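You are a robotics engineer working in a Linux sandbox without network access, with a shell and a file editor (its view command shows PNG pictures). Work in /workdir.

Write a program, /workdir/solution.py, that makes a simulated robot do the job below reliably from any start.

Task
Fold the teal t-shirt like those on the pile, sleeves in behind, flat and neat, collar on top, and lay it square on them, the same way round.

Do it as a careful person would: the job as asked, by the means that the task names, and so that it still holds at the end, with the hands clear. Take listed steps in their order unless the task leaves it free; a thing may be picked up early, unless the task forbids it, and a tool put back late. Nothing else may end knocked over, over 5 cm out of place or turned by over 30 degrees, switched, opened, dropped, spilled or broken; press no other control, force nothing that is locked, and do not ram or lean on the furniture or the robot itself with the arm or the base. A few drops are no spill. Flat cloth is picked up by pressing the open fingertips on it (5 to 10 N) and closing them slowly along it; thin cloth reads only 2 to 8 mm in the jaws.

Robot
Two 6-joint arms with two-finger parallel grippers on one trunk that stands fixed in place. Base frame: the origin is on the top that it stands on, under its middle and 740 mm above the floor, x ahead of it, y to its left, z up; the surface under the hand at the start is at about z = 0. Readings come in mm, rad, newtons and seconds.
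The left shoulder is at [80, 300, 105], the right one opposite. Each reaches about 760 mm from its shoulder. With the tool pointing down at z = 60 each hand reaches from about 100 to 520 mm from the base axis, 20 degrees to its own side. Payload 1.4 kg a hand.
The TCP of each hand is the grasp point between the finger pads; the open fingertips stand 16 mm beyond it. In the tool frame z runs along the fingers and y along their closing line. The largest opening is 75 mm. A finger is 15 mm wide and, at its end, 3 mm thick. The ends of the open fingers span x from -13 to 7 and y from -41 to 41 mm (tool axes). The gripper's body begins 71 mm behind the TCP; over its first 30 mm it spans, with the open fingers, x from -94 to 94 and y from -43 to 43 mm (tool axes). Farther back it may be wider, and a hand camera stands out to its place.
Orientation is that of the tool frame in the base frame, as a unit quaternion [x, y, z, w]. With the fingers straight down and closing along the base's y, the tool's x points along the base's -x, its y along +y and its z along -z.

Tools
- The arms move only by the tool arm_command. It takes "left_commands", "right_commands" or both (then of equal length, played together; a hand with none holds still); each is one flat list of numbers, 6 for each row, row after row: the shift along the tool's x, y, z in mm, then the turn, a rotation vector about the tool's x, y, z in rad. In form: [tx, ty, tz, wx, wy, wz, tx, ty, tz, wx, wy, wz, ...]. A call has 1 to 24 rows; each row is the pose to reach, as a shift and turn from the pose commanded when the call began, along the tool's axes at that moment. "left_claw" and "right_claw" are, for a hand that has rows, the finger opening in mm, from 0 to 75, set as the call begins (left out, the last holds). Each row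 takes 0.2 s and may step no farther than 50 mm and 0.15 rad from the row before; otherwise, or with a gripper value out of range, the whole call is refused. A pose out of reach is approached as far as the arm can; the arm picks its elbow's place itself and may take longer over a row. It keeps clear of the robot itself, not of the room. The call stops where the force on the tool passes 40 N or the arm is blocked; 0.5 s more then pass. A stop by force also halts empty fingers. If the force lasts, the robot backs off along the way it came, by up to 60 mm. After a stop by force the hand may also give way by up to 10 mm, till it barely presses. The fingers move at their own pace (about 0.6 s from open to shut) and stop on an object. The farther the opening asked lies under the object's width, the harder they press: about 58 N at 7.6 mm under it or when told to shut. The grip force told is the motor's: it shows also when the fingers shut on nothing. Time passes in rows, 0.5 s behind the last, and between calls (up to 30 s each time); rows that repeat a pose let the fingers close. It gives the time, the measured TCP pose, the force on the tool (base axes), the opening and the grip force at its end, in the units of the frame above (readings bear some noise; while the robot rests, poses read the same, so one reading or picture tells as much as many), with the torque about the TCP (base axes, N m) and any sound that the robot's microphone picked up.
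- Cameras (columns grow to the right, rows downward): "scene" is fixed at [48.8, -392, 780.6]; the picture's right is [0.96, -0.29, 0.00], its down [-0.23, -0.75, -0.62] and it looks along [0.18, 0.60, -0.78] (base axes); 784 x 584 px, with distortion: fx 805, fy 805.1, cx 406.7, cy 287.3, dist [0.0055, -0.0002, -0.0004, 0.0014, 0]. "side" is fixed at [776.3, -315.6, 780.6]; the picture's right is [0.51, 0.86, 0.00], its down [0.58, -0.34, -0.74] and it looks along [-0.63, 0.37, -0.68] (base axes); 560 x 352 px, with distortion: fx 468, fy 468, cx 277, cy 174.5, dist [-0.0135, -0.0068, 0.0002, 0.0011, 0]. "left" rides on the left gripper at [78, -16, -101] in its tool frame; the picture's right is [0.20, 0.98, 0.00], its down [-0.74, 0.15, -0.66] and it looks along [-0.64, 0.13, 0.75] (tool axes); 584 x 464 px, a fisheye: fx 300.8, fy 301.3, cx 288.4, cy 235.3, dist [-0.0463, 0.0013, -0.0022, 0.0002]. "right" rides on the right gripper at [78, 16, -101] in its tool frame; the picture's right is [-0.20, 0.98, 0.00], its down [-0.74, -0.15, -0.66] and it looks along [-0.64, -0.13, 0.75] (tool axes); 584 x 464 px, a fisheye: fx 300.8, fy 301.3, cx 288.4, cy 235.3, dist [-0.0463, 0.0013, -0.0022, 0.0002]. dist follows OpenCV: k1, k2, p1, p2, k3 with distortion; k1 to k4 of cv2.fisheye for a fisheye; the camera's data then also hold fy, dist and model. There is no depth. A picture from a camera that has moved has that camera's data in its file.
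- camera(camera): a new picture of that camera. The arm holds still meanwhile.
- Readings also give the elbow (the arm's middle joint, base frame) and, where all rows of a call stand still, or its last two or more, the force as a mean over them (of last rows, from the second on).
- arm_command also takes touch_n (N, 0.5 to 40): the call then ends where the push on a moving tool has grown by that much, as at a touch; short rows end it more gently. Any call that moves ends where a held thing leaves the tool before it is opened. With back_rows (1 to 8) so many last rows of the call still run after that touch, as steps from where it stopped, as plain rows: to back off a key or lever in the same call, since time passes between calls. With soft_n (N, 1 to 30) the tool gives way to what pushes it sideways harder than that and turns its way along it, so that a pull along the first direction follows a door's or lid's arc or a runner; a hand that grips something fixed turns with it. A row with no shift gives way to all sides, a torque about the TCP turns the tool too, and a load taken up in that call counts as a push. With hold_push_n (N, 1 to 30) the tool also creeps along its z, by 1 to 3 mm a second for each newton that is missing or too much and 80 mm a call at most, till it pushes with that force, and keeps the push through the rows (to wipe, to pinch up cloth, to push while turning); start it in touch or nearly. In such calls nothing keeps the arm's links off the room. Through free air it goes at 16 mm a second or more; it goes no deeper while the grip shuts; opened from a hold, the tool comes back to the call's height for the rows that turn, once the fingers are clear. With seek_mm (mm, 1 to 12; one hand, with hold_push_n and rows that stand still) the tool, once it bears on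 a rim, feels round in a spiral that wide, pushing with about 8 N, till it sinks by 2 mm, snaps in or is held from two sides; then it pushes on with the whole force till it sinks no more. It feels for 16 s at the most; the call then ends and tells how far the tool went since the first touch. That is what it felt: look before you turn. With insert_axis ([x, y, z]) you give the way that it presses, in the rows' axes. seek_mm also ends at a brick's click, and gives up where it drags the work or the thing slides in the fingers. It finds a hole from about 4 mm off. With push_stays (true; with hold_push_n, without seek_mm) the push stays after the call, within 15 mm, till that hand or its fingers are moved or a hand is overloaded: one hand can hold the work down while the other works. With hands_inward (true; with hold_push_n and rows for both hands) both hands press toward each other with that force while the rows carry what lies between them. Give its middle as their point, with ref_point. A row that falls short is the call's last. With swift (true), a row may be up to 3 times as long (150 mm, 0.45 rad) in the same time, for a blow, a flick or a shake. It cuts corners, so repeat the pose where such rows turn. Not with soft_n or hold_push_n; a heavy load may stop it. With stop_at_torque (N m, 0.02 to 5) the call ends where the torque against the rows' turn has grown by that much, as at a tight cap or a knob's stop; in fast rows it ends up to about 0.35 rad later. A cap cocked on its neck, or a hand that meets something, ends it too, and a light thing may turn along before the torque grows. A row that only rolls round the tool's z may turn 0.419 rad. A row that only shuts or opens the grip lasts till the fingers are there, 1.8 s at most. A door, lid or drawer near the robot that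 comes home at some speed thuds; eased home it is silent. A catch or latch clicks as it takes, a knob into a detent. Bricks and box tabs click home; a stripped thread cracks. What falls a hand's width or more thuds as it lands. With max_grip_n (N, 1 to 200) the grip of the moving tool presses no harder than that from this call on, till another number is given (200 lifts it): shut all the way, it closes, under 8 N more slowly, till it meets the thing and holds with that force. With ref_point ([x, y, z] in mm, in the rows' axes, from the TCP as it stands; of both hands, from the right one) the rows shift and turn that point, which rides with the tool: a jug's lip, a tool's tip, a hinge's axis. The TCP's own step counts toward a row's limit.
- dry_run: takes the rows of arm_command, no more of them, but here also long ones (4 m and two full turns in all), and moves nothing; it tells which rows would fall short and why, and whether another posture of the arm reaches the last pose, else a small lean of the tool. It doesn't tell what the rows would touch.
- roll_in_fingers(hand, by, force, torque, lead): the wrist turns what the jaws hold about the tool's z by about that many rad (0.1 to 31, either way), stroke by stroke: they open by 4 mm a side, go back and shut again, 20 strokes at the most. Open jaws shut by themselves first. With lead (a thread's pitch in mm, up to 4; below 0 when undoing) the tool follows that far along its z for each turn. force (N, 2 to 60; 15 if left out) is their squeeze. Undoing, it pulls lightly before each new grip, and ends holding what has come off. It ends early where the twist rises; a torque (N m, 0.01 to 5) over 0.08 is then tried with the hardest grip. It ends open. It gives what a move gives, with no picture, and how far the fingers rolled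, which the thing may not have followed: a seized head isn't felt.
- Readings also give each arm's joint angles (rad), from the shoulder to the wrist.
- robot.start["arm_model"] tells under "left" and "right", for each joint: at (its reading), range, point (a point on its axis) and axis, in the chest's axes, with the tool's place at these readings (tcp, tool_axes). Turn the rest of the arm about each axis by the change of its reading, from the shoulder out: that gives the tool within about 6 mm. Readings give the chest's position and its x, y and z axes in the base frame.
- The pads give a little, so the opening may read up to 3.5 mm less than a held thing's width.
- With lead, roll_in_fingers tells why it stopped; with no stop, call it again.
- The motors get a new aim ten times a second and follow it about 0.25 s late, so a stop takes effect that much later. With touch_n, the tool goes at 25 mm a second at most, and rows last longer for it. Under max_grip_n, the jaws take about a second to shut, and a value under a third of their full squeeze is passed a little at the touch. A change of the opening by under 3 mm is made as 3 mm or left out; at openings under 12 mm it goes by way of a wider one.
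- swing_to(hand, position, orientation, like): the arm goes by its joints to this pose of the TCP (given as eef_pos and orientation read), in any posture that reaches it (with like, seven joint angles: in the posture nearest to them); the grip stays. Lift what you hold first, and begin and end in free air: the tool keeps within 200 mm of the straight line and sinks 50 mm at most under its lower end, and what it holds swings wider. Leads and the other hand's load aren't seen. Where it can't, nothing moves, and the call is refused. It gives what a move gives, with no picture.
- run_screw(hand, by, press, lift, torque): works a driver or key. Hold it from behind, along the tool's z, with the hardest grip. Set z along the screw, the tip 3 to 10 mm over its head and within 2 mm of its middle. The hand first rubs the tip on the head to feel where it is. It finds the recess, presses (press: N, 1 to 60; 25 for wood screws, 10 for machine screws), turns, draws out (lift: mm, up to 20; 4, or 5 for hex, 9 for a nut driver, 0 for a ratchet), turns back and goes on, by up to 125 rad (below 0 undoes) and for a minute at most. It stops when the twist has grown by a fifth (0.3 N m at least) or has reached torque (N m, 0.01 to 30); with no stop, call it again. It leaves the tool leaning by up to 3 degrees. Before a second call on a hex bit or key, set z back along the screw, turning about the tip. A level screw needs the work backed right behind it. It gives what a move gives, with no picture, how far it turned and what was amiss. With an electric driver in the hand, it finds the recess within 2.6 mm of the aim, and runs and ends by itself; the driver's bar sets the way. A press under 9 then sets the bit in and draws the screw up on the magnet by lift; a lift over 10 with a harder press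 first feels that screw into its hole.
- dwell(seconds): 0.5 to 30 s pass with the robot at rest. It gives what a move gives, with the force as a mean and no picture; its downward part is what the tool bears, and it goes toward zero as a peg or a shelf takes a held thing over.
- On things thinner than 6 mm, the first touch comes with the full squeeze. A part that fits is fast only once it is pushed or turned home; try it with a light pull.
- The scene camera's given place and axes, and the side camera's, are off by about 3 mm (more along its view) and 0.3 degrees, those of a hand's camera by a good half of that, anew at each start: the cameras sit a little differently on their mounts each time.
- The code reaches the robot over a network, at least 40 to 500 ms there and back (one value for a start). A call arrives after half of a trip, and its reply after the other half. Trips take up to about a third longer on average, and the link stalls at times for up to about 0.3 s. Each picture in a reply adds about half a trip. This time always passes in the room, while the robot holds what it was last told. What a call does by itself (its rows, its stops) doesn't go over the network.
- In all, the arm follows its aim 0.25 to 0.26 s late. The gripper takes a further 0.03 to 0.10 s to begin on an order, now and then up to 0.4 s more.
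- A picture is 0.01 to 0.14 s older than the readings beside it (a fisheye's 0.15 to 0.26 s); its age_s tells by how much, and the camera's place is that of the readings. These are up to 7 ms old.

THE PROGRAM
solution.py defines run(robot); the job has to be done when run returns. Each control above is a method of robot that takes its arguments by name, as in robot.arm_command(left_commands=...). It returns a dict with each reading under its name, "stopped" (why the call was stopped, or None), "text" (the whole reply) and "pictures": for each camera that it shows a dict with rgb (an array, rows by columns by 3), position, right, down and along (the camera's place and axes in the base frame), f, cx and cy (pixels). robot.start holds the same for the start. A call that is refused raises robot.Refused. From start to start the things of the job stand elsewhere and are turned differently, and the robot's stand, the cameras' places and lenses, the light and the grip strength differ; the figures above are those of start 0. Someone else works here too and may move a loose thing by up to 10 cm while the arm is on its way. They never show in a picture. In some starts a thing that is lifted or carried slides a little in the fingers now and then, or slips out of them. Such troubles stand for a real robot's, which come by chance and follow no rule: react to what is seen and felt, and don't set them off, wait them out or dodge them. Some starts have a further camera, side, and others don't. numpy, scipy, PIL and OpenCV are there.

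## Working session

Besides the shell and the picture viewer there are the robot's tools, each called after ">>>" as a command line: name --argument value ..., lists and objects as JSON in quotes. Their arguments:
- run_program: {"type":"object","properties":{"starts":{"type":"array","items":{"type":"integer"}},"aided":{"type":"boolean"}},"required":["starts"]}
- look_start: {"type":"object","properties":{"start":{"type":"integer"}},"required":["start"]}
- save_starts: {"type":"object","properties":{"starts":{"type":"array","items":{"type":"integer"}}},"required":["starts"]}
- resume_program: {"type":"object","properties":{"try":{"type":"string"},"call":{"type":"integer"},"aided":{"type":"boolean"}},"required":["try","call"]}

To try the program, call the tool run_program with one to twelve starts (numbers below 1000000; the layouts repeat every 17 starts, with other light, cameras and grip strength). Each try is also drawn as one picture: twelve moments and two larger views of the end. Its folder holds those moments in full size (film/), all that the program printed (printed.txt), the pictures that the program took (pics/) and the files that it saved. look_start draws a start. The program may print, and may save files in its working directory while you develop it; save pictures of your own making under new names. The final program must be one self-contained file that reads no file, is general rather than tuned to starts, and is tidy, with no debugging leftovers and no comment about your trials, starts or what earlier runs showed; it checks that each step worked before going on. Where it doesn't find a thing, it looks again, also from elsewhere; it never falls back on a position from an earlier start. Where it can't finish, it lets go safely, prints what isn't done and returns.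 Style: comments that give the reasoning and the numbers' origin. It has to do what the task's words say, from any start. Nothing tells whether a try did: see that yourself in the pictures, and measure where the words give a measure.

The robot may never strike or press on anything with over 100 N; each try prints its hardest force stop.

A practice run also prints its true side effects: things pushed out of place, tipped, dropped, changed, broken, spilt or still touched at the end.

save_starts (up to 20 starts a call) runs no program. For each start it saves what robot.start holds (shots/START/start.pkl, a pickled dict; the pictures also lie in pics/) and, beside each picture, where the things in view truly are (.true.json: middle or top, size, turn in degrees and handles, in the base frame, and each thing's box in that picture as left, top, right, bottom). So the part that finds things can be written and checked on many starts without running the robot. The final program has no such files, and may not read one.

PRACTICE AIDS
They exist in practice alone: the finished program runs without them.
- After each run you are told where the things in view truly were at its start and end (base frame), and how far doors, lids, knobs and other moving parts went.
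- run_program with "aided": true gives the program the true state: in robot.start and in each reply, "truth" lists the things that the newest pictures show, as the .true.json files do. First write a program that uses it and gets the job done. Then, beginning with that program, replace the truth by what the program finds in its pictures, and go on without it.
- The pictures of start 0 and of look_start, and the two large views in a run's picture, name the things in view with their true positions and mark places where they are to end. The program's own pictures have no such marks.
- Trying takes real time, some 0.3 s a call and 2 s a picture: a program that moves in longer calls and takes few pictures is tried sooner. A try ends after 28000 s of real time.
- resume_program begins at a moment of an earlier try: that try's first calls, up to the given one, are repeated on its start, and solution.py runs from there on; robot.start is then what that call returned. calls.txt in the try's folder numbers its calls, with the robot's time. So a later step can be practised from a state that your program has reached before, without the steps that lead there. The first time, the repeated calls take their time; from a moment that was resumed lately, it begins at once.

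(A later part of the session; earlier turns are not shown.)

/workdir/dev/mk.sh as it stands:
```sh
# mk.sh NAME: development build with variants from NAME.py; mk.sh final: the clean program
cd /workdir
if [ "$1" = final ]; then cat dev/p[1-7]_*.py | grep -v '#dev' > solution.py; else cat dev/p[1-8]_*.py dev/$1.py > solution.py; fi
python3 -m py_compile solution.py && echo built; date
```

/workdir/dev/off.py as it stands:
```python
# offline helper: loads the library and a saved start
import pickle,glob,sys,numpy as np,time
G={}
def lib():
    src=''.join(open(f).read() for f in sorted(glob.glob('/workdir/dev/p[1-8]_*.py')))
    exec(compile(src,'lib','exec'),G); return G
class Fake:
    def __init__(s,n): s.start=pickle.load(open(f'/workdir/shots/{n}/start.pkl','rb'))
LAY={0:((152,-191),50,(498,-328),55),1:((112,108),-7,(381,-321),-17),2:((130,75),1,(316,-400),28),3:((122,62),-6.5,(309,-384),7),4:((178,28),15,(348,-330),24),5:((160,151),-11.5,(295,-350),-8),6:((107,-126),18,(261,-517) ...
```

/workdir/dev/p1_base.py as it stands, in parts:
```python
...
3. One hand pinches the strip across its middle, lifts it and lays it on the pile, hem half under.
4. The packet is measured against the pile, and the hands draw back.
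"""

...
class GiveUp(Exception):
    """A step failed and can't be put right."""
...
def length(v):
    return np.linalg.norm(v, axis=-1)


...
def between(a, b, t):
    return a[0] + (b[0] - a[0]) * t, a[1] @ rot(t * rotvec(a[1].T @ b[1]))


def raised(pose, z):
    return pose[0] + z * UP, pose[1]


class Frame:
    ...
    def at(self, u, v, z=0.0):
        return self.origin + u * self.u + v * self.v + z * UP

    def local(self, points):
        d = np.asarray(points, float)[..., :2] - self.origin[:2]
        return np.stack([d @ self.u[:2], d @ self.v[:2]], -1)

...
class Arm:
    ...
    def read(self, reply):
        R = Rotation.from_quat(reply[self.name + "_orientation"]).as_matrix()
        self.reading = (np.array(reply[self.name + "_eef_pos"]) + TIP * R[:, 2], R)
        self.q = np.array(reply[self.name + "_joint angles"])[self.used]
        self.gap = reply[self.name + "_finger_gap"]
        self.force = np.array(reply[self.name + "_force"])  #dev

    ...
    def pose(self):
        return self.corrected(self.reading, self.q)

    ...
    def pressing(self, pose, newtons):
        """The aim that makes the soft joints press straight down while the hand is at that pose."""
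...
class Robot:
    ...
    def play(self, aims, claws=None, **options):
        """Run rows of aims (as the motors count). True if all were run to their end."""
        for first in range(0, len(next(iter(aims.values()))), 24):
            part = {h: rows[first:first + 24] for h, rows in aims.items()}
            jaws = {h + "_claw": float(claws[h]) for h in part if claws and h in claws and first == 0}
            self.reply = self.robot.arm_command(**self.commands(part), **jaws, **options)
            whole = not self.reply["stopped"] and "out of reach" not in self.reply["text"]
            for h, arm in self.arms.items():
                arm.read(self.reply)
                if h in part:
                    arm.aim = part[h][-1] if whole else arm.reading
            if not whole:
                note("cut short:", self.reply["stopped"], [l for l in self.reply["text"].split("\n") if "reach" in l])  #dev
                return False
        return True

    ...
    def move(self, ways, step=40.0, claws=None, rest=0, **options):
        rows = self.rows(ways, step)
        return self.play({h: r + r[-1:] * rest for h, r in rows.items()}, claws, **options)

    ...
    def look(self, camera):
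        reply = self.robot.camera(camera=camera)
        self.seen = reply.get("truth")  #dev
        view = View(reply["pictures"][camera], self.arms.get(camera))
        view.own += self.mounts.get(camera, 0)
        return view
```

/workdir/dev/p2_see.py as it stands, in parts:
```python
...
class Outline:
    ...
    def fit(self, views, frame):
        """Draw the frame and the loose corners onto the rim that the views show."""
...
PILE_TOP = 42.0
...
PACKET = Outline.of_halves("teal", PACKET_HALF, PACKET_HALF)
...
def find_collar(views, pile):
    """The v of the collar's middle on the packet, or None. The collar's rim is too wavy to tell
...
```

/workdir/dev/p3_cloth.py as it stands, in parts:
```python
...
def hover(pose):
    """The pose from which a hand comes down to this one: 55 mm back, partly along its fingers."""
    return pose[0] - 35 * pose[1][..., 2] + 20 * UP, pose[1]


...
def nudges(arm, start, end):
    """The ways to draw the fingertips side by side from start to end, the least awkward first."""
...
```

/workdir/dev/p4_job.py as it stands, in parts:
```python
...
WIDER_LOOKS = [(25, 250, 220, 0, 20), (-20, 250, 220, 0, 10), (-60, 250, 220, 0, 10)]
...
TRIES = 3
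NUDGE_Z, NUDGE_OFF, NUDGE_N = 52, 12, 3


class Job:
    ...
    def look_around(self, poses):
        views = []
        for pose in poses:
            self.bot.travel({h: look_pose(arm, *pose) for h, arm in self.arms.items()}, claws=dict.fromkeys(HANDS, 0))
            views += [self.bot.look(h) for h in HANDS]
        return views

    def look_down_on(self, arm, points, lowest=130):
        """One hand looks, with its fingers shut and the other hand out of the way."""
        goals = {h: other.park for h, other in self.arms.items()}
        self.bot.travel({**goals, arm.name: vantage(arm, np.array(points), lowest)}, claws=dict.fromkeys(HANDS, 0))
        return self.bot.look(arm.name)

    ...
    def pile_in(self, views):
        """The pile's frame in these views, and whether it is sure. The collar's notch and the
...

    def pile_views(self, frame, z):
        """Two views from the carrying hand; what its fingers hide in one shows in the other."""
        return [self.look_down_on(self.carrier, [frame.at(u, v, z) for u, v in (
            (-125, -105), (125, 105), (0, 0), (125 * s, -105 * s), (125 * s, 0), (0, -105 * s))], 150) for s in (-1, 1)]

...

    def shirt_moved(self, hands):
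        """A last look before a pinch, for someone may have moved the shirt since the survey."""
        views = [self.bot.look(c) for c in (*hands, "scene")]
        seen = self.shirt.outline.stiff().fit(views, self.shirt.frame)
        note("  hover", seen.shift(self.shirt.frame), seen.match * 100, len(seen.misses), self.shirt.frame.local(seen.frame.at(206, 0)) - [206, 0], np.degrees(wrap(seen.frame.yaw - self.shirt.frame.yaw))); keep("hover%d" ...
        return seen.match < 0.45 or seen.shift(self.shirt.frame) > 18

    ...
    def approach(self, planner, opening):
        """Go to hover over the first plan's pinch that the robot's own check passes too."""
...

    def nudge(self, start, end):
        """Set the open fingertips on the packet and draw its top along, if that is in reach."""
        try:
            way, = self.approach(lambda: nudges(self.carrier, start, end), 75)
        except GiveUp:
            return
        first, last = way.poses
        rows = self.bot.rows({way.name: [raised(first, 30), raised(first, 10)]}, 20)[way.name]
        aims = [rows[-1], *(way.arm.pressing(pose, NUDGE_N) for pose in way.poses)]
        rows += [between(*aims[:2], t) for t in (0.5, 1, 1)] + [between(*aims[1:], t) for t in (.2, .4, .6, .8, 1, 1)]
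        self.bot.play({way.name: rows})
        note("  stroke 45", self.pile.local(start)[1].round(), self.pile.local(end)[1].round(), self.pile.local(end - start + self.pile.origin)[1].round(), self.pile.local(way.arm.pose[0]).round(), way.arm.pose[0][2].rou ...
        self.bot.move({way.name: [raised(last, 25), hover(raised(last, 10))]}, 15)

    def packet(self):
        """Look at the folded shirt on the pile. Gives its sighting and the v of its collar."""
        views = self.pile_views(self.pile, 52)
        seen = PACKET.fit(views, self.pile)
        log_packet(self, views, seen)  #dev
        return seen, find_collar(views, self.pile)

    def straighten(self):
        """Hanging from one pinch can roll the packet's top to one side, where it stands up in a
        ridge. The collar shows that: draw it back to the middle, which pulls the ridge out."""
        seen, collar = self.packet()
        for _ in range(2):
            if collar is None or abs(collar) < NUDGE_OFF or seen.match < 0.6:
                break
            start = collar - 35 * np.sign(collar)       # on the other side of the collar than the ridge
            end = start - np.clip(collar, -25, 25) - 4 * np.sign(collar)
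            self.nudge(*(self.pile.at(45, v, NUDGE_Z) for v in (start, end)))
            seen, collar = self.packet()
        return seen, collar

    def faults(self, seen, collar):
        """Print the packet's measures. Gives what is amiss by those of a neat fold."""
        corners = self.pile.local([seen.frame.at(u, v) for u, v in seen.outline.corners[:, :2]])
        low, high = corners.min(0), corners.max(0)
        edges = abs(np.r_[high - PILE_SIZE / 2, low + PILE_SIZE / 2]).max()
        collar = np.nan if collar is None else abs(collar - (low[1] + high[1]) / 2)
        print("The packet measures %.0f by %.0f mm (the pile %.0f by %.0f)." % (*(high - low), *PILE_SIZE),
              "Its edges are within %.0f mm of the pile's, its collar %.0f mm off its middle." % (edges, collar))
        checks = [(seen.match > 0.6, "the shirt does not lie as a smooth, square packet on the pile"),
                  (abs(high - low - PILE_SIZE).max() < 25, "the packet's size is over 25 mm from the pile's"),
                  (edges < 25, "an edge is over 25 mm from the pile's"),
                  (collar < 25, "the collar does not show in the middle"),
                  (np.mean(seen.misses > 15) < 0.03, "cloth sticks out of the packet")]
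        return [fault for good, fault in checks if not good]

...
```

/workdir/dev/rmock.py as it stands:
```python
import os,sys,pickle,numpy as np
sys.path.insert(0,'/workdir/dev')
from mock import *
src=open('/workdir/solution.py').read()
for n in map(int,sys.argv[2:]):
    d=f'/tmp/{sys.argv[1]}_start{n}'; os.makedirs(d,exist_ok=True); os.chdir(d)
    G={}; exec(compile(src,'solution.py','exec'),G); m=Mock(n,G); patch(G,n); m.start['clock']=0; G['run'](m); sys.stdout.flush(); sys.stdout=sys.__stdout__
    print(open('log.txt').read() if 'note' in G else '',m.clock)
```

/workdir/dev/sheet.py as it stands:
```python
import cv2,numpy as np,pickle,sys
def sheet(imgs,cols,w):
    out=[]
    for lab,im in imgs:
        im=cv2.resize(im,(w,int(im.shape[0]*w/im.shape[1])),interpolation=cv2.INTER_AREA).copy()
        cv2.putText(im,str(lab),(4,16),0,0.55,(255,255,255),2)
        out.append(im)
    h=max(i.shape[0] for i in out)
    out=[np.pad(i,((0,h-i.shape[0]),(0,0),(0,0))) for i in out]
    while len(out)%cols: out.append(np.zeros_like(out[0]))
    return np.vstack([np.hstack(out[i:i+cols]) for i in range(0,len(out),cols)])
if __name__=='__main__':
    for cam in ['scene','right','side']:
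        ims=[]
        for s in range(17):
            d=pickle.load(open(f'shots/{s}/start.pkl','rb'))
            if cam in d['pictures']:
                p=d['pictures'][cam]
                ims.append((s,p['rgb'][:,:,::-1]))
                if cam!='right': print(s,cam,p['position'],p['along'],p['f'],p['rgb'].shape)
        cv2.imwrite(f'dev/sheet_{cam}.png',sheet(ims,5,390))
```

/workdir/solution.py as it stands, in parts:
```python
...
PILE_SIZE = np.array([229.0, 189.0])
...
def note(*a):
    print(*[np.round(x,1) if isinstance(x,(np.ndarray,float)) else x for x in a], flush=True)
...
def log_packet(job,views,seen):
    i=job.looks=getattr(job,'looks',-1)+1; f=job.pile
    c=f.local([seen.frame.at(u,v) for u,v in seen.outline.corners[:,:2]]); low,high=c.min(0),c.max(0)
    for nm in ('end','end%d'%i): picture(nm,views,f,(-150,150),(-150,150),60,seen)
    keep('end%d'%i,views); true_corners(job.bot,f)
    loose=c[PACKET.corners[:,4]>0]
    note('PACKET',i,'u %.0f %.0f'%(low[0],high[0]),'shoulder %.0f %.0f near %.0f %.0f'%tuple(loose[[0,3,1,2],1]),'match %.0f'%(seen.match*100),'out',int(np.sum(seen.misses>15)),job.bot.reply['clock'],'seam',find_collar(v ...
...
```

View /workdir/dev/v.png

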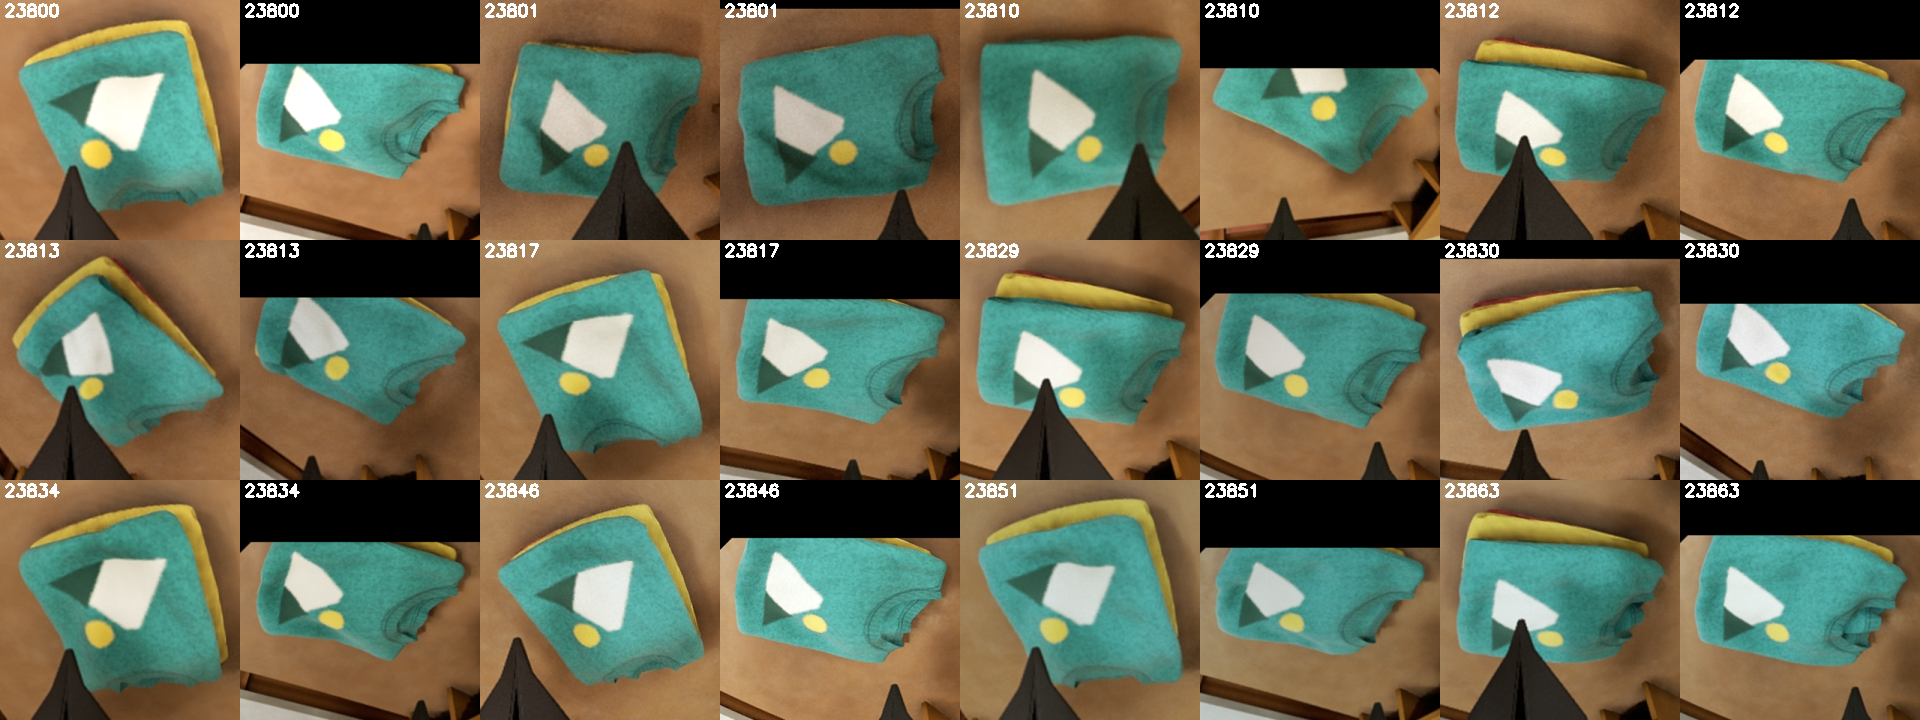

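```bash
cd /workdir/dev; cp -r p1_base.py p2_see.py p3_cloth.py p4_job.py old/ 2>/dev/null; python3 - <<'E'
s=open('p1_base.py').read()
s=s.replace("""4. The packet is measured against the pile, and the hands draw back.
""","""4. If the packet's top has rolled to one side, the fingertips draw it back till the collar is in the
   middle. The packet is measured against the pile, and the hands draw back.
""")
open('p1_base.py','w').write(s)

s=open('p4_job.py').read()
s=s.replace("NUDGE_Z, NUDGE_OFF, NUDGE_N = 52, 12, 3\n","COLLAR_OFF = 12     # an offset worth putting right: twice what the collar's place is unsure by\n")
a=s.index("    def pile_views("); b=s.index("    def shirt_moved(")
s=s[:a]+'''    def pile_views(self, frame, z, attempt):
        """Two views from the carrying hand, higher at each attempt. What its fingers hide in one
        shows in the other."""
        spots = [[(-125, -105), (125, 105), (0, 0), (125 * s, -105 * s), (125 * s, 0), (0, -105 * s)] for s in (-1, 1)]
        return [self.look_down_on(self.carrier, [frame.at(u, v, z) for u, v in some], 150 + 20 * attempt)
                for some in spots]

    def find_pile(self, guess):
        for attempt in range(TRIES + 1):
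            if guess is None:
                views = self.look_around(WIDER_LOOKS) + [self.bot.look(c) for c in self.bot.mounts]
                guess = self.pile_in(views)[0]
                continue
            self.carrier = min(self.arms.values(), key=lambda arm: length(arm.base - guess.origin))
            frame, sure = self.pile_in(self.pile_views(guess, PILE_TOP, attempt))
            if sure and length(frame.origin - guess.origin) < 60:
                self.pile = frame
                return
            guess = frame
        raise GiveUp("the pile was not found")

    def find_packet(self):
        """The folded shirt on the pile: its sighting, and the v of its collar or None."""
        for attempt in range(TRIES):
            views = self.pile_views(self.pile, PILE_TOP + 10, attempt)
            seen, collar = PACKET.fit(views, self.pile), find_collar(views, self.pile)
            log_packet(self, views, seen)  #dev
            if seen.match > 0.6 and collar is not None:
                break
        return seen, collar

'''+s[b:]
a=s.index("    def nudge("); b=s.index("    def faults(")
s=s[:a]+'''    def nudge(self, start, end):
        """Set the open fingertips on the packet and draw its top along. With 3 N they take the
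        upper plies with them and leave the rest lying. False if the hand can't reach there."""
        try:
            way, = self.approach(lambda: nudges(self.carrier, start, end), 75)
        except GiveUp:
            return False
        first, last = way.poses
        rows = self.bot.rows({way.name: [raised(first, 30), raised(first, 10)]}, 20)[way.name]
        above, on, along = rows[-1], way.arm.pressing(first, 3), way.arm.pressing(last, 3)
        rows += [between(above, on, t) for t in (0.5, 1, 1)]
        rows += [between(on, along, t) for t in (0.2, 0.4, 0.6, 0.8, 1, 1)]
        self.bot.play({way.name: rows})
        note("  stroke 45", self.pile.local(start)[1].round(), self.pile.local(end)[1].round(), self.pile.local(end - start + self.pile.origin)[1].round(), self.pile.local(way.arm.pose[0]).round(), way.arm.pose[0][2].round(), way.arm.force)  #dev
        return self.bot.move({way.name: [raised(last, 25), hover(raised(last, 10))]}, 15)

    def straighten(self):
        """Hanging from one pinch can roll the packet's top to one side, where it stands up in a
        ridge. The collar shows that. Drawing it back to the middle pulls the ridge out; more than
        two strokes would crease the cloth."""
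        seen, collar = self.find_packet()
        for _ in range(2):
            if seen.match < 0.6 or collar is None or abs(collar) < COLLAR_OFF:
                break
            # Cloth can only be pulled, so the stroke is on the side away from the ridge, across the
            # chest. The soft arm falls 4 mm short of its aim.
            start = collar - 35 * np.sign(collar)
            end = start - np.clip(collar, -25, 25) - 4 * np.sign(collar)
            if not self.nudge(*(self.pile.at(45, v, PILE_TOP + 10) for v in (start, end))):
                break
            seen, collar = self.find_packet()
        return seen, collar

'''+s[b:]
open('p4_job.py','w').write(s)
E
sh mk.sh final; cd /workdir; wc -l solution.py; awk 'length>120' solution.py | wc -l; grep -n "note(\|keep(\|#dev\|truth" solution.py; python3 -m pyflakes solution.py 2>&1 | head; cd dev; python3 rmock.py x 0 7 2>&1 | tail -12
```

```text
built
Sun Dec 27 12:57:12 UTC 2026
1251 solution.py
0
python3.13: No module named pyflakes
The packet measures 232 by 180 mm (the pile 229 by 189). Its edges are within 5 mm of the pile's, its collar nan mm off its middle.
Not done: the collar does not show in the middle
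 98.69999999999993
The packet measures 232 by 180 mm (the pile 229 by 189). Its edges are within 5 mm of the pile's, its collar nan mm off its middle.
Not done: the collar does not show in the middle
 98.49999999999996
```

```bash
cd /workdir/dev; python3 - <<'E'
s=open('p4_job.py').read()
a=s.index("        collar = np.nan if"); b=s.index("        checks = [(seen.match > 0.6")
s=s[:a]+'''        print("The packet measures %.0f by %.0f mm (the pile %.0f by %.0f)." % (*(high - low), *PILE_SIZE),
              "Its edges are within %.0f mm of the pile's." % edges)
        if collar is not None:
            collar = abs(collar - (low[1] + high[1]) / 2)
            print("Its collar is %.0f mm off its middle." % collar)
'''+s[b:]
s=s.replace('''(collar < 25, "the collar does not show in the middle")''','''(collar is not None and collar < 25, "the collar does not show in the middle")''')
open('p4_job.py','w').write(s)
E
sh mk.sh final; python3 rmock.py x 3 2>&1 | tail -3; cp ../solution.py old/final_059.py; python3 -c "
b=34000; print(b%17,[b+l+17*l for l in range(17)],[ (b+l+17*l)%17 for l in range(17)])"
```

```text
built
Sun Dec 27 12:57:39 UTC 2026
The packet measures 232 by 180 mm (the pile 229 by 189). Its edges are within 5 mm of the pile's.
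Not done: the collar does not show in the middle
 100.29999999999997
0 [34000, 34018, 34036, 34054, 34072, 34090, 34108, 34126, 34144, 34162, 34180, 34198, 34216, 34234, 34252, 34270, 34288] [0, 1, 2, 3, 4, 5, 6, 7, 8, 9, 10, 11, 12, 13, 14, 15, 16]
```

>>> run_program --starts '[34018,34036,34054,34072,34090,34108,34126,34144,34162,34198,34252,34270]'

```text
start 34018: the program ran to its end; ended at 148 s after 74 calls; force stops 0; side effects: none; picture: runs/059_start34018/film.png
truly, at the start (base frame, mm): teal t-shirt middle [342.0, 78.0, 2.0], its own corners (two of the hem, then the upper outer ends) [[134.0, 273.0, 2.0], [91.0, -57.0, 2.0], [423.0, -187.0, 3.0], [489.0, 313.0, 3.0]], the middle of its top edge [543.0, 52.0, 2.0], 100% lying open; folded yellow t-shirt middle [381.0, -321.0, 31.0], turned -107.0 degrees; folded red t-shirt middle [388.0, -331.0, 10.0], turned -109.0 degrees; button tin middle [670.0, -460.0, 146.0], turned -90.0 degrees; starch tin middle [670.0, 520.0, 159.0], turned -90.0 degrees; soap tin middle [670.0, 650.0, 139.0], turned -90.0 degrees
truly, at the end (base frame, mm): teal t-shirt middle [373.0, -317.0, 58.0], its own corners (two of the hem, then the upper outer ends) [[442.0, -306.0, 54.0], [446.0, -331.0, 52.0], [434.0, -287.0, 52.0], [426.0, -361.0, 58.0]], the middle of its top edge [476.0, -355.0, 43.0], 26% lying open; folded yellow t-shirt middle [381.0, -321.0, 31.0], turned -107.0 degrees; folded red t-shirt middle [388.0, -331.0, 10.0], turned -109.0 degrees; button tin middle [670.0, -460.0, 146.0], turned -90.0 degrees; starch tin middle [670.0, 520.0, 159.0], turned -90.0 degrees
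The packet measures 226 by 184 mm (the pile 229 by 189). Its edges are within 4 mm of the pile's.
Its collar is 7 mm off its middle.
The shirt lies folded on the pile.

start 34036: the program ran to its end; ended at 122 s after 74 calls; force stops 0; side effects: none; picture: runs/059_start34036/film.png
truly, at the start (base frame, mm): teal t-shirt middle [361.0, 81.0, 2.0], its own corners (two of the hem, then the upper outer ends) [[126.0, 242.0, 2.0], [133.0, -91.0, 2.0], [481.0, -168.0, 3.0], [470.0, 336.0, 3.0]], the middle of its top edge [564.0, 86.0, 2.0], 100% lying open; folded yellow t-shirt middle [316.0, -400.0, 31.0], turned -62.0 degrees; folded red t-shirt middle [328.0, -405.0, 10.0], turned -64.0 degrees; button tin middle [670.0, -460.0, 146.0], turned -90.0 degrees; starch tin middle [670.0, 520.0, 159.0], turned -90.0 degrees; soap tin middle [670.0, 650.0, 139.0], turned -90.0 degrees
truly, at the end (base frame, mm): teal t-shirt middle [319.0, -407.0, 54.0], its own corners (two of the hem, then the upper outer ends) [[375.0, -371.0, 50.0], [335.0, -390.0, 43.0], [449.0, -440.0, 22.0], [385.0, -400.0, 55.0]], the middle of its top edge [390.0, -305.0, 43.0], 32% lying open; folded yellow t-shirt middle [316.0, -400.0, 31.0], turned -62.0 degrees; folded red t-shirt middle [328.0, -405.0, 10.0], turned -64.0 degrees; button tin middle [670.0, -460.0, 146.0], turned -90.0 degrees
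The packet measures 249 by 224 mm (the pile 229 by 189). Its edges are within 27 mm of the pile's.
Its collar is 30 mm off its middle.
Not done: the shirt does not lie as a smooth, square packet on the pile; the packet's size is over 25 mm from the pile's; an edge is over 25 mm from the pile's; the collar does not show in the middle

start 34054: the program ran to its end; ended at 146 s after 76 calls; force stops 0; side effects: none; picture: runs/059_start34054/film.png
truly, at the start (base frame, mm): teal t-shirt middle [352.0, 36.0, 2.0], its own corners (two of the hem, then the upper outer ends) [[141.0, 228.0, 2.0], [103.0, -103.0, 2.0], [437.0, -227.0, 3.0], [494.0, 274.0, 3.0]], the middle of its top edge [554.0, 13.0, 2.0], 100% lying open; folded yellow t-shirt middle [309.0, -384.0, 31.0], turned -83.0 degrees; folded red t-shirt middle [322.0, -386.0, 10.0], turned -85.0 degrees; starch tin middle [620.0, 470.0, 159.0], turned -90.0 degrees; button tin middle [620.0, -510.0, 146.0], turned -90.0 degrees; soap tin middle [620.0, 600.0, 139.0], turned -90.0 degrees
truly, at the end (base frame, mm): teal t-shirt middle [306.0, -386.0, 58.0], its own corners (two of the hem, then the upper outer ends) [[365.0, -357.0, 47.0], [370.0, -378.0, 51.0], [359.0, -330.0, 47.0], [379.0, -400.0, 56.0]], the middle of its top edge [417.0, -382.0, 43.0], 27% lying open; folded yellow t-shirt middle [309.0, -384.0, 31.0], turned -83.0 degrees; folded red t-shirt middle [322.0, -386.0, 10.0], turned -85.0 degrees; starch tin middle [620.0, 470.0, 159.0], turned -90.0 degrees; button tin middle [620.0, -510.0, 146.0], turned -90.0 degrees
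The packet measures 226 by 187 mm (the pile 229 by 189). Its edges are within 2 mm of the pile's.
Its collar is 4 mm off its middle.
The shirt lies folded on the pile.

start 34072: the program ran to its end; ended at 115 s after 66 calls; force stops 0; side effects: none; picture: runs/059_start34072/film.png
truly, at the start (base frame, mm): teal t-shirt middle [402.0, 90.0, 2.0], its own corners (two of the hem, then the upper outer ends) [[134.0, 189.0, 2.0], [223.0, -132.0, 2.0], [579.0, -123.0, 3.0], [445.0, 363.0, 3.0]], the middle of its top edge [597.0, 143.0, 2.0], 100% lying open; folded yellow t-shirt middle [348.0, -330.0, 31.0], turned -66.0 degrees; folded red t-shirt middle [360.0, -333.0, 10.0], turned -69.0 degrees; button tin middle [670.0, -460.0, 146.0], turned -90.0 degrees; starch tin middle [670.0, 520.0, 159.0], turned -90.0 degrees; soap tin middle [670.0, 650.0, 139.0], turned -90.0 degrees
truly, at the end (base frame, mm): teal t-shirt middle [337.0, -338.0, 58.0], its own corners (two of the hem, then the upper outer ends) [[398.0, -297.0, 60.0], [408.0, -309.0, 61.0], [383.0, -284.0, 64.0], [419.0, -368.0, 57.0]], the middle of its top edge [438.0, -296.0, 43.0], 27% lying open; folded yellow t-shirt middle [348.0, -330.0, 31.0], turned -66.0 degrees; folded red t-shirt middle [360.0, -333.0, 10.0], turned -69.0 degrees; button tin middle [670.0, -460.0, 146.0], turned -90.0 degrees; starch tin middle [670.0, 520.0, 159.0], turned -90.0 degrees
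The packet measures 231 by 187 mm (the pile 229 by 189). Its edges are within 8 mm of the pile's.
Its collar is 7 mm off its middle.
The shirt lies folded on the pile.

start 34090: the program ran to its end; ended at 142 s after 75 calls; force stops 0; side effects: none; picture: runs/059_start34090/film.png
truly, at the start (base frame, mm): teal t-shirt middle [387.0, 105.0, 2.0], its own corners (two of the hem, then the upper outer ends) [[193.0, 314.0, 2.0], [127.0, -12.0, 2.0], [449.0, -165.0, 3.0], [550.0, 329.0, 3.0]], the middle of its top edge [586.0, 64.0, 2.0], 100% lying open; folded yellow t-shirt middle [295.0, -350.0, 31.0], turned -98.0 degrees; folded red t-shirt middle [304.0, -365.0, 10.0], turned -101.0 degrees; button tin middle [670.0, -460.0, 146.0], turned -90.0 degrees; starch tin middle [670.0, 520.0, 159.0], turned -90.0 degrees; soap tin middle [670.0, 650.0, 139.0], turned -90.0 degrees
truly, at the end (base frame, mm): teal t-shirt middle [287.0, -345.0, 55.0], its own corners (two of the hem, then the upper outer ends) [[330.0, -349.0, 55.0], [331.0, -365.0, 50.0], [350.0, -300.0, 45.0], [357.0, -376.0, 46.0]], the middle of its top edge [412.0, -379.0, 40.0], 29% lying open; folded yellow t-shirt middle [295.0, -350.0, 31.0], turned -98.0 degrees; folded red t-shirt middle [304.0, -365.0, 10.0], turned -101.0 degrees; button tin middle [670.0, -460.0, 146.0], turned -90.0 degrees; starch tin middle [670.0, 520.0, 159.0], turned -90.0 degrees
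The packet measures 247 by 183 mm (the pile 229 by 189). Its edges are within 11 mm of the pile's.
Its collar is 9 mm off its middle.
The shirt lies folded on the pile.

start 34108: the program ran to its end; ended at 125 s after 66 calls; force stops 0; side effects: none; picture: runs/059_start34108/film.png
truly, at the start (base frame, mm): teal t-shirt middle [328.0, -55.0, 2.0], its own corners (two of the hem, then the upper outer ends) [[56.0, 32.0, 2.0], [159.0, -285.0, 2.0], [514.0, -260.0, 3.0], [359.0, 220.0, 3.0]], the middle of its top edge [521.0, 7.0, 2.0], 100% lying open; starch tin middle [570.0, 370.0, 159.0], turned -90.0 degrees; soap tin middle [570.0, 500.0, 139.0], turned -90.0 degrees; folded yellow t-shirt middle [261.0, -517.0, 31.0], turned -116.0 degrees; folded red t-shirt middle [265.0, -524.0, 10.0], turned -119.0 degrees; button tin middle [570.0, -610.0, 146.0], turned -90.0 degrees
truly, at the end (base frame, mm): teal t-shirt middle [252.0, -522.0, 57.0], its own corners (two of the hem, then the upper outer ends) [[311.0, -541.0, 51.0], [317.0, -538.0, 54.0], [335.0, -526.0, 44.0], [289.0, -588.0, 63.0]], the middle of its top edge [352.0, -559.0, 43.0], 27% lying open; folded yellow t-shirt middle [261.0, -517.0, 31.0], turned -116.0 degrees; starch tin middle [570.0, 370.0, 159.0], turned -90.0 degrees; folded red t-shirt middle [265.0, -524.0, 10.0], turned -119.0 degrees; soap tin middle [570.0, 500.0, 139.0], turned -90.0 degrees; button tin middle [570.0, -610.0, 146.0], turned -90.0 degrees
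The packet measures 241 by 195 mm (the pile 229 by 189). Its edges are within 13 mm of the pile's.
Its collar is 9 mm off its middle.
The shirt lies folded on the pile.

start 34126: the program ran to its end; ended at 117 s after 66 calls; force stops 0; side effects: none; picture: runs/059_start34126/film.png
truly, at the start (base frame, mm): teal t-shirt middle [353.0, 84.0, 2.0], its own corners (two of the hem, then the upper outer ends) [[89.0, -23.0, 2.0], [364.0, -193.0, 7.0], [628.0, 45.0, 3.0], [202.0, 316.0, 2.0]], the middle of its top edge [462.0, 255.0, 2.0], 100% lying open; folded yellow t-shirt middle [423.0, -302.0, 31.0], turned -16.0 degrees; folded red t-shirt middle [435.0, -297.0, 10.0], turned -18.0 degrees; starch tin middle [177.0, 559.0, 159.0], turned -45.0 degrees
truly, at the end (base frame, mm): teal t-shirt middle [424.0, -308.0, 59.0], its own corners (two of the hem, then the upper outer ends) [[439.0, -241.0, 54.0], [445.0, -246.0, 52.0], [402.0, -243.0, 63.0], [460.0, -248.0, 57.0]], the middle of its top edge [473.0, -201.0, 43.0], 27% lying open; folded yellow t-shirt middle [423.0, -302.0, 31.0], turned -16.0 degrees; folded red t-shirt middle [435.0, -297.0, 10.0], turned -18.0 degrees; starch tin middle [177.0, 559.0, 159.0], turned -45.0 degrees; soap tin middle [85.0, 651.0, 139.0], turned -45.0 degrees
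The packet measures 232 by 185 mm (the pile 229 by 189). Its edges are within 8 mm of the pile's.
Its collar is 10 mm off its middle.
The shirt lies folded on the pile.

start 34144: the program ran to its end; ended at 123 s after 74 calls; force stops 0; side effects: none; picture: runs/059_start34144/film.png
truly, at the start (base frame, mm): teal t-shirt middle [397.0, 91.0, 2.0], its own corners (two of the hem, then the upper outer ends) [[159.0, 248.0, 2.0], [172.0, -84.0, 2.0], [522.0, -156.0, 3.0], [502.0, 348.0, 3.0]], the middle of its top edge [600.0, 99.0, 2.0], 100% lying open; folded yellow t-shirt middle [352.0, -386.0, 31.0], turned -68.0 degrees; folded red t-shirt middle [365.0, -389.0, 10.0], turned -70.0 degrees; button tin middle [670.0, -460.0, 146.0], turned -90.0 degrees; starch tin middle [670.0, 520.0, 159.0], turned -90.0 degrees; soap tin middle [670.0, 650.0, 139.0], turned -90.0 degrees
truly, at the end (base frame, mm): teal t-shirt middle [334.0, -388.0, 57.0], its own corners (two of the hem, then the upper outer ends) [[400.0, -362.0, 45.0], [407.0, -367.0, 47.0], [379.0, -312.0, 58.0], [412.0, -425.0, 52.0]], the middle of its top edge [440.0, -351.0, 43.0], 25% lying open; folded yellow t-shirt middle [352.0, -386.0, 31.0], turned -68.0 degrees; folded red t-shirt middle [365.0, -389.0, 10.0], turned -70.0 degrees; button tin middle [670.0, -460.0, 146.0], turned -90.0 degrees; starch tin middle [670.0, 520.0, 159.0], turned -90.0 degrees
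The packet measures 226 by 173 mm (the pile 229 by 189). Its edges are within 16 mm of the pile's.
Its collar is 5 mm off its middle.
The shirt lies folded on the pile.

start 34162: the program ran to its end; ended at 135 s after 83 calls; force stops 0; side effects: none; picture: runs/059_start34162/film.png
truly, at the start (base frame, mm): teal t-shirt middle [377.0, 86.0, 2.0], its own corners (two of the hem, then the upper outer ends) [[105.0, 173.0, 2.0], [208.0, -144.0, 2.0], [563.0, -119.0, 3.0], [408.0, 361.0, 3.0]], the middle of its top edge [570.0, 148.0, 2.0], 100% lying open; folded yellow t-shirt middle [365.0, -392.0, 31.0], turned -100.0 degrees; folded red t-shirt middle [373.0, -406.0, 10.0], turned -102.0 degrees; button tin middle [620.0, -460.0, 146.0], turned -90.0 degrees; starch tin middle [620.0, 520.0, 159.0], turned -90.0 degrees; soap tin middle [620.0, 650.0, 139.0], turned -90.0 degrees
truly, at the end (base frame, mm): teal t-shirt middle [353.0, -396.0, 56.0], its own corners (two of the hem, then the upper outer ends) [[429.0, -395.0, 49.0], [418.0, -407.0, 53.0], [437.0, -361.0, 58.0], [401.0, -445.0, 58.0]], the middle of its top edge [466.0, -419.0, 43.0], 27% lying open; folded yellow t-shirt middle [365.0, -392.0, 31.0], turned -100.0 degrees; folded red t-shirt middle [373.0, -406.0, 10.0], turned -102.0 degrees; button tin middle [620.0, -460.0, 146.0], turned -90.0 degrees; starch tin middle [620.0, 520.0, 159.0], turned -90.0 degrees
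The packet measures 234 by 190 mm (the pile 229 by 189). Its edges are within 11 mm of the pile's.
Its collar is 8 mm off its middle.
The shirt lies folded on the pile.

start 34198: the program ran to its end; ended at 118 s after 67 calls; force stops 0; side effects: none; picture: runs/059_start34198/film.png
truly, at the start (base frame, mm): teal t-shirt middle [382.0, 68.0, 2.0], its own corners (two of the hem, then the upper outer ends) [[112.0, 160.0, 2.0], [209.0, -159.0, 2.0], [565.0, -140.0, 3.0], [418.0, 342.0, 3.0]], the middle of its top edge [576.0, 127.0, 2.0], 100% lying open; folded yellow t-shirt middle [299.0, -408.0, 31.0], turned -76.0 degrees; folded red t-shirt middle [312.0, -407.0, 10.0], turned -78.0 degrees; button tin middle [620.0, -460.0, 146.0], turned -90.0 degrees; starch tin middle [620.0, 520.0, 159.0], turned -90.0 degrees; soap tin middle [620.0, 650.0, 139.0], turned -90.0 degrees
truly, at the end (base frame, mm): teal t-shirt middle [291.0, -415.0, 57.0], its own corners (two of the hem, then the upper outer ends) [[368.0, -380.0, 50.0], [372.0, -400.0, 50.0], [335.0, -341.0, 63.0], [355.0, -435.0, 61.0]], the middle of its top edge [397.0, -385.0, 43.0], 26% lying open; folded yellow t-shirt middle [299.0, -408.0, 31.0], turned -76.0 degrees; folded red t-shirt middle [312.0, -407.0, 10.0], turned -78.0 degrees; button tin middle [620.0, -460.0, 146.0], turned -90.0 degrees; starch tin middle [620.0, 520.0, 159.0], turned -90.0 degrees
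The packet measures 232 by 190 mm (the pile 229 by 189). Its edges are within 5 mm of the pile's.
Its collar is 5 mm off its middle.
The shirt lies folded on the pile.

start 34252: the program ran to its end; ended at 134 s after 66 calls; force stops 0; side effects: none; picture: runs/059_start34252/film.png
truly, at the start (base frame, mm): teal t-shirt middle [392.0, 85.0, 2.0], its own corners (two of the hem, then the upper outer ends) [[231.0, 321.0, 2.0], [117.0, 8.0, 2.0], [413.0, -191.0, 3.0], [586.0, 283.0, 3.0]], the middle of its top edge [582.0, 16.0, 2.0], 100% lying open; folded yellow t-shirt middle [318.0, -377.0, 31.0], turned -98.0 degrees; folded red t-shirt middle [326.0, -393.0, 10.0], turned -100.0 degrees; button tin middle [670.0, -460.0, 146.0], turned -90.0 degrees; starch tin middle [670.0, 520.0, 159.0], turned -90.0 degrees; soap tin middle [670.0, 650.0, 139.0], turned -90.0 degrees
truly, at the end (base frame, mm): teal t-shirt middle [318.0, -375.0, 61.0], its own corners (two of the hem, then the upper outer ends) [[371.0, -393.0, 43.0], [387.0, -374.0, 62.0], [377.0, -324.0, 43.0], [382.0, -406.0, 66.0]], the middle of its top edge [423.0, -406.0, 51.0], 24% lying open; folded yellow t-shirt middle [318.0, -377.0, 31.0], turned -98.0 degrees; folded red t-shirt middle [326.0, -393.0, 10.0], turned -100.0 degrees; button tin middle [670.0, -460.0, 146.0], turned -90.0 degrees; starch tin middle [670.0, 520.0, 159.0], turned -90.0 degrees
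The packet measures 228 by 170 mm (the pile 229 by 189). Its edges are within 13 mm of the pile's.
Its collar is 8 mm off its middle.
The shirt lies folded on the pile.

start 34270: the program ran to its end; ended at 121 s after 65 calls; force stops 0; side effects: none; picture: runs/059_start34270/film.png
truly, at the start (base frame, mm): teal t-shirt middle [378.0, 57.0, 2.0], its own corners (two of the hem, then the upper outer ends) [[213.0, 290.0, 2.0], [105.0, -25.0, 2.0], [405.0, -219.0, 3.0], [568.0, 259.0, 3.0]], the middle of its top edge [570.0, -9.0, 2.0], 100% lying open; folded yellow t-shirt middle [271.0, -352.0, 31.0], turned -65.0 degrees; folded red t-shirt middle [283.0, -356.0, 10.0], turned -68.0 degrees; starch tin middle [620.0, 470.0, 159.0], turned -90.0 degrees; button tin middle [620.0, -510.0, 146.0], turned -90.0 degrees; soap tin middle [620.0, 600.0, 139.0], turned -90.0 degrees
truly, at the end (base frame, mm): teal t-shirt middle [269.0, -357.0, 57.0], its own corners (two of the hem, then the upper outer ends) [[320.0, -319.0, 47.0], [334.0, -333.0, 48.0], [318.0, -293.0, 44.0], [358.0, -370.0, 53.0]], the middle of its top edge [378.0, -307.0, 39.0], 28% lying open; folded yellow t-shirt middle [271.0, -352.0, 31.0], turned -65.0 degrees; folded red t-shirt middle [283.0, -356.0, 10.0], turned -68.0 degrees; starch tin middle [620.0, 470.0, 159.0], turned -90.0 degrees; button tin middle [620.0, -510.0, 146.0], turned -90.0 degrees; soap tin middle [620.0, 600.0, 139.0], turned -90.0 degrees
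The packet measures 229 by 194 mm (the pile 229 by 189). Its edges are within 7 mm of the pile's.
Its collar is 8 mm off its middle.
The shirt lies folded on the pile.
```

```bash
cd /workdir/dev; python3 rep.py 059 | tail -3; cat ../runs/059_start34036/calls.txt | tr '\n' ';' | sed 's/ arm_command/ A/g; s/ camera/ C/g; s/ s / /g'; ls ../runs/059_start34036/pics | grep png | tr '\n' ' '
```

```text
1 2.2 A;2 2.3 C;3 2.4 C;4 4.3 A;5 4.4 C;6 4.6 C;7 6.5 A;8 6.6 C;9 6.8 C;10 11.0 A;11 11.1 C;12 13.1 A;13 13.2 C;14 22.6 A;15 22.8 dry_run;16 22.8 C;17 23.0 C;18 23.2 C;19 25.2 A;20 26.2 A;21 29.5 A;22 33.1 A;23 34.1 A;24 35.4 A;25 38.9 A;26 39.0 C;27 42.5 A;28 42.6 C;29 45.8 A;30 46.0 dry_run;31 46.1 C;32 46.3 C;33 46.4 C;34 48.6 A;35 54.1 A;36 56.8 A;37 59.4 A;38 60.4 A;39 61.8 A;40 65.4 A;41 65.5 C;42 69.0 A;43 69.1 C;44 72.2 A;45 72.3 C;46 74.4 A;47 74.6 C;48 77.7 A;49 77.8 dry_run;50 77.9 C;51 78.1 C;52 80.0 A;53 85.6 A;54 89.0 A;55 94.5 A;56 95.6 A;57 95.8 C;58 96.0 C;59 99.5 A;60 105.1 A;61 106.3 A;62 109.4 A;63 109.5 C;64 111.7 A;65 111.8 C;66 114.1 A;67 114.1 C;68 116.3 A;69 116.4 C;70 118.7 A;71 118.8 C;72 120.7 A;73 120.8 C;74 122.3 A;000_left.png 000_right.png 000_scene.png 000_side.png 002_left.png 003_right.png 005_left.png 006_right.png 009_left.png 010_right.png 012_right.png 015_right.png 019_left.png 020_right.png 021_scene.png 031_left.png 034_right.png 037_left.png 038_right.png 039_scene.png 050_left.png 052_right.png 055_right.png 057_right.png 061_right.png 062_scene.png 070_right.png 071_scene.png 077_right.png 080_right.png 082_right.png 084_right.png 087_right.png 089_right.png 
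```

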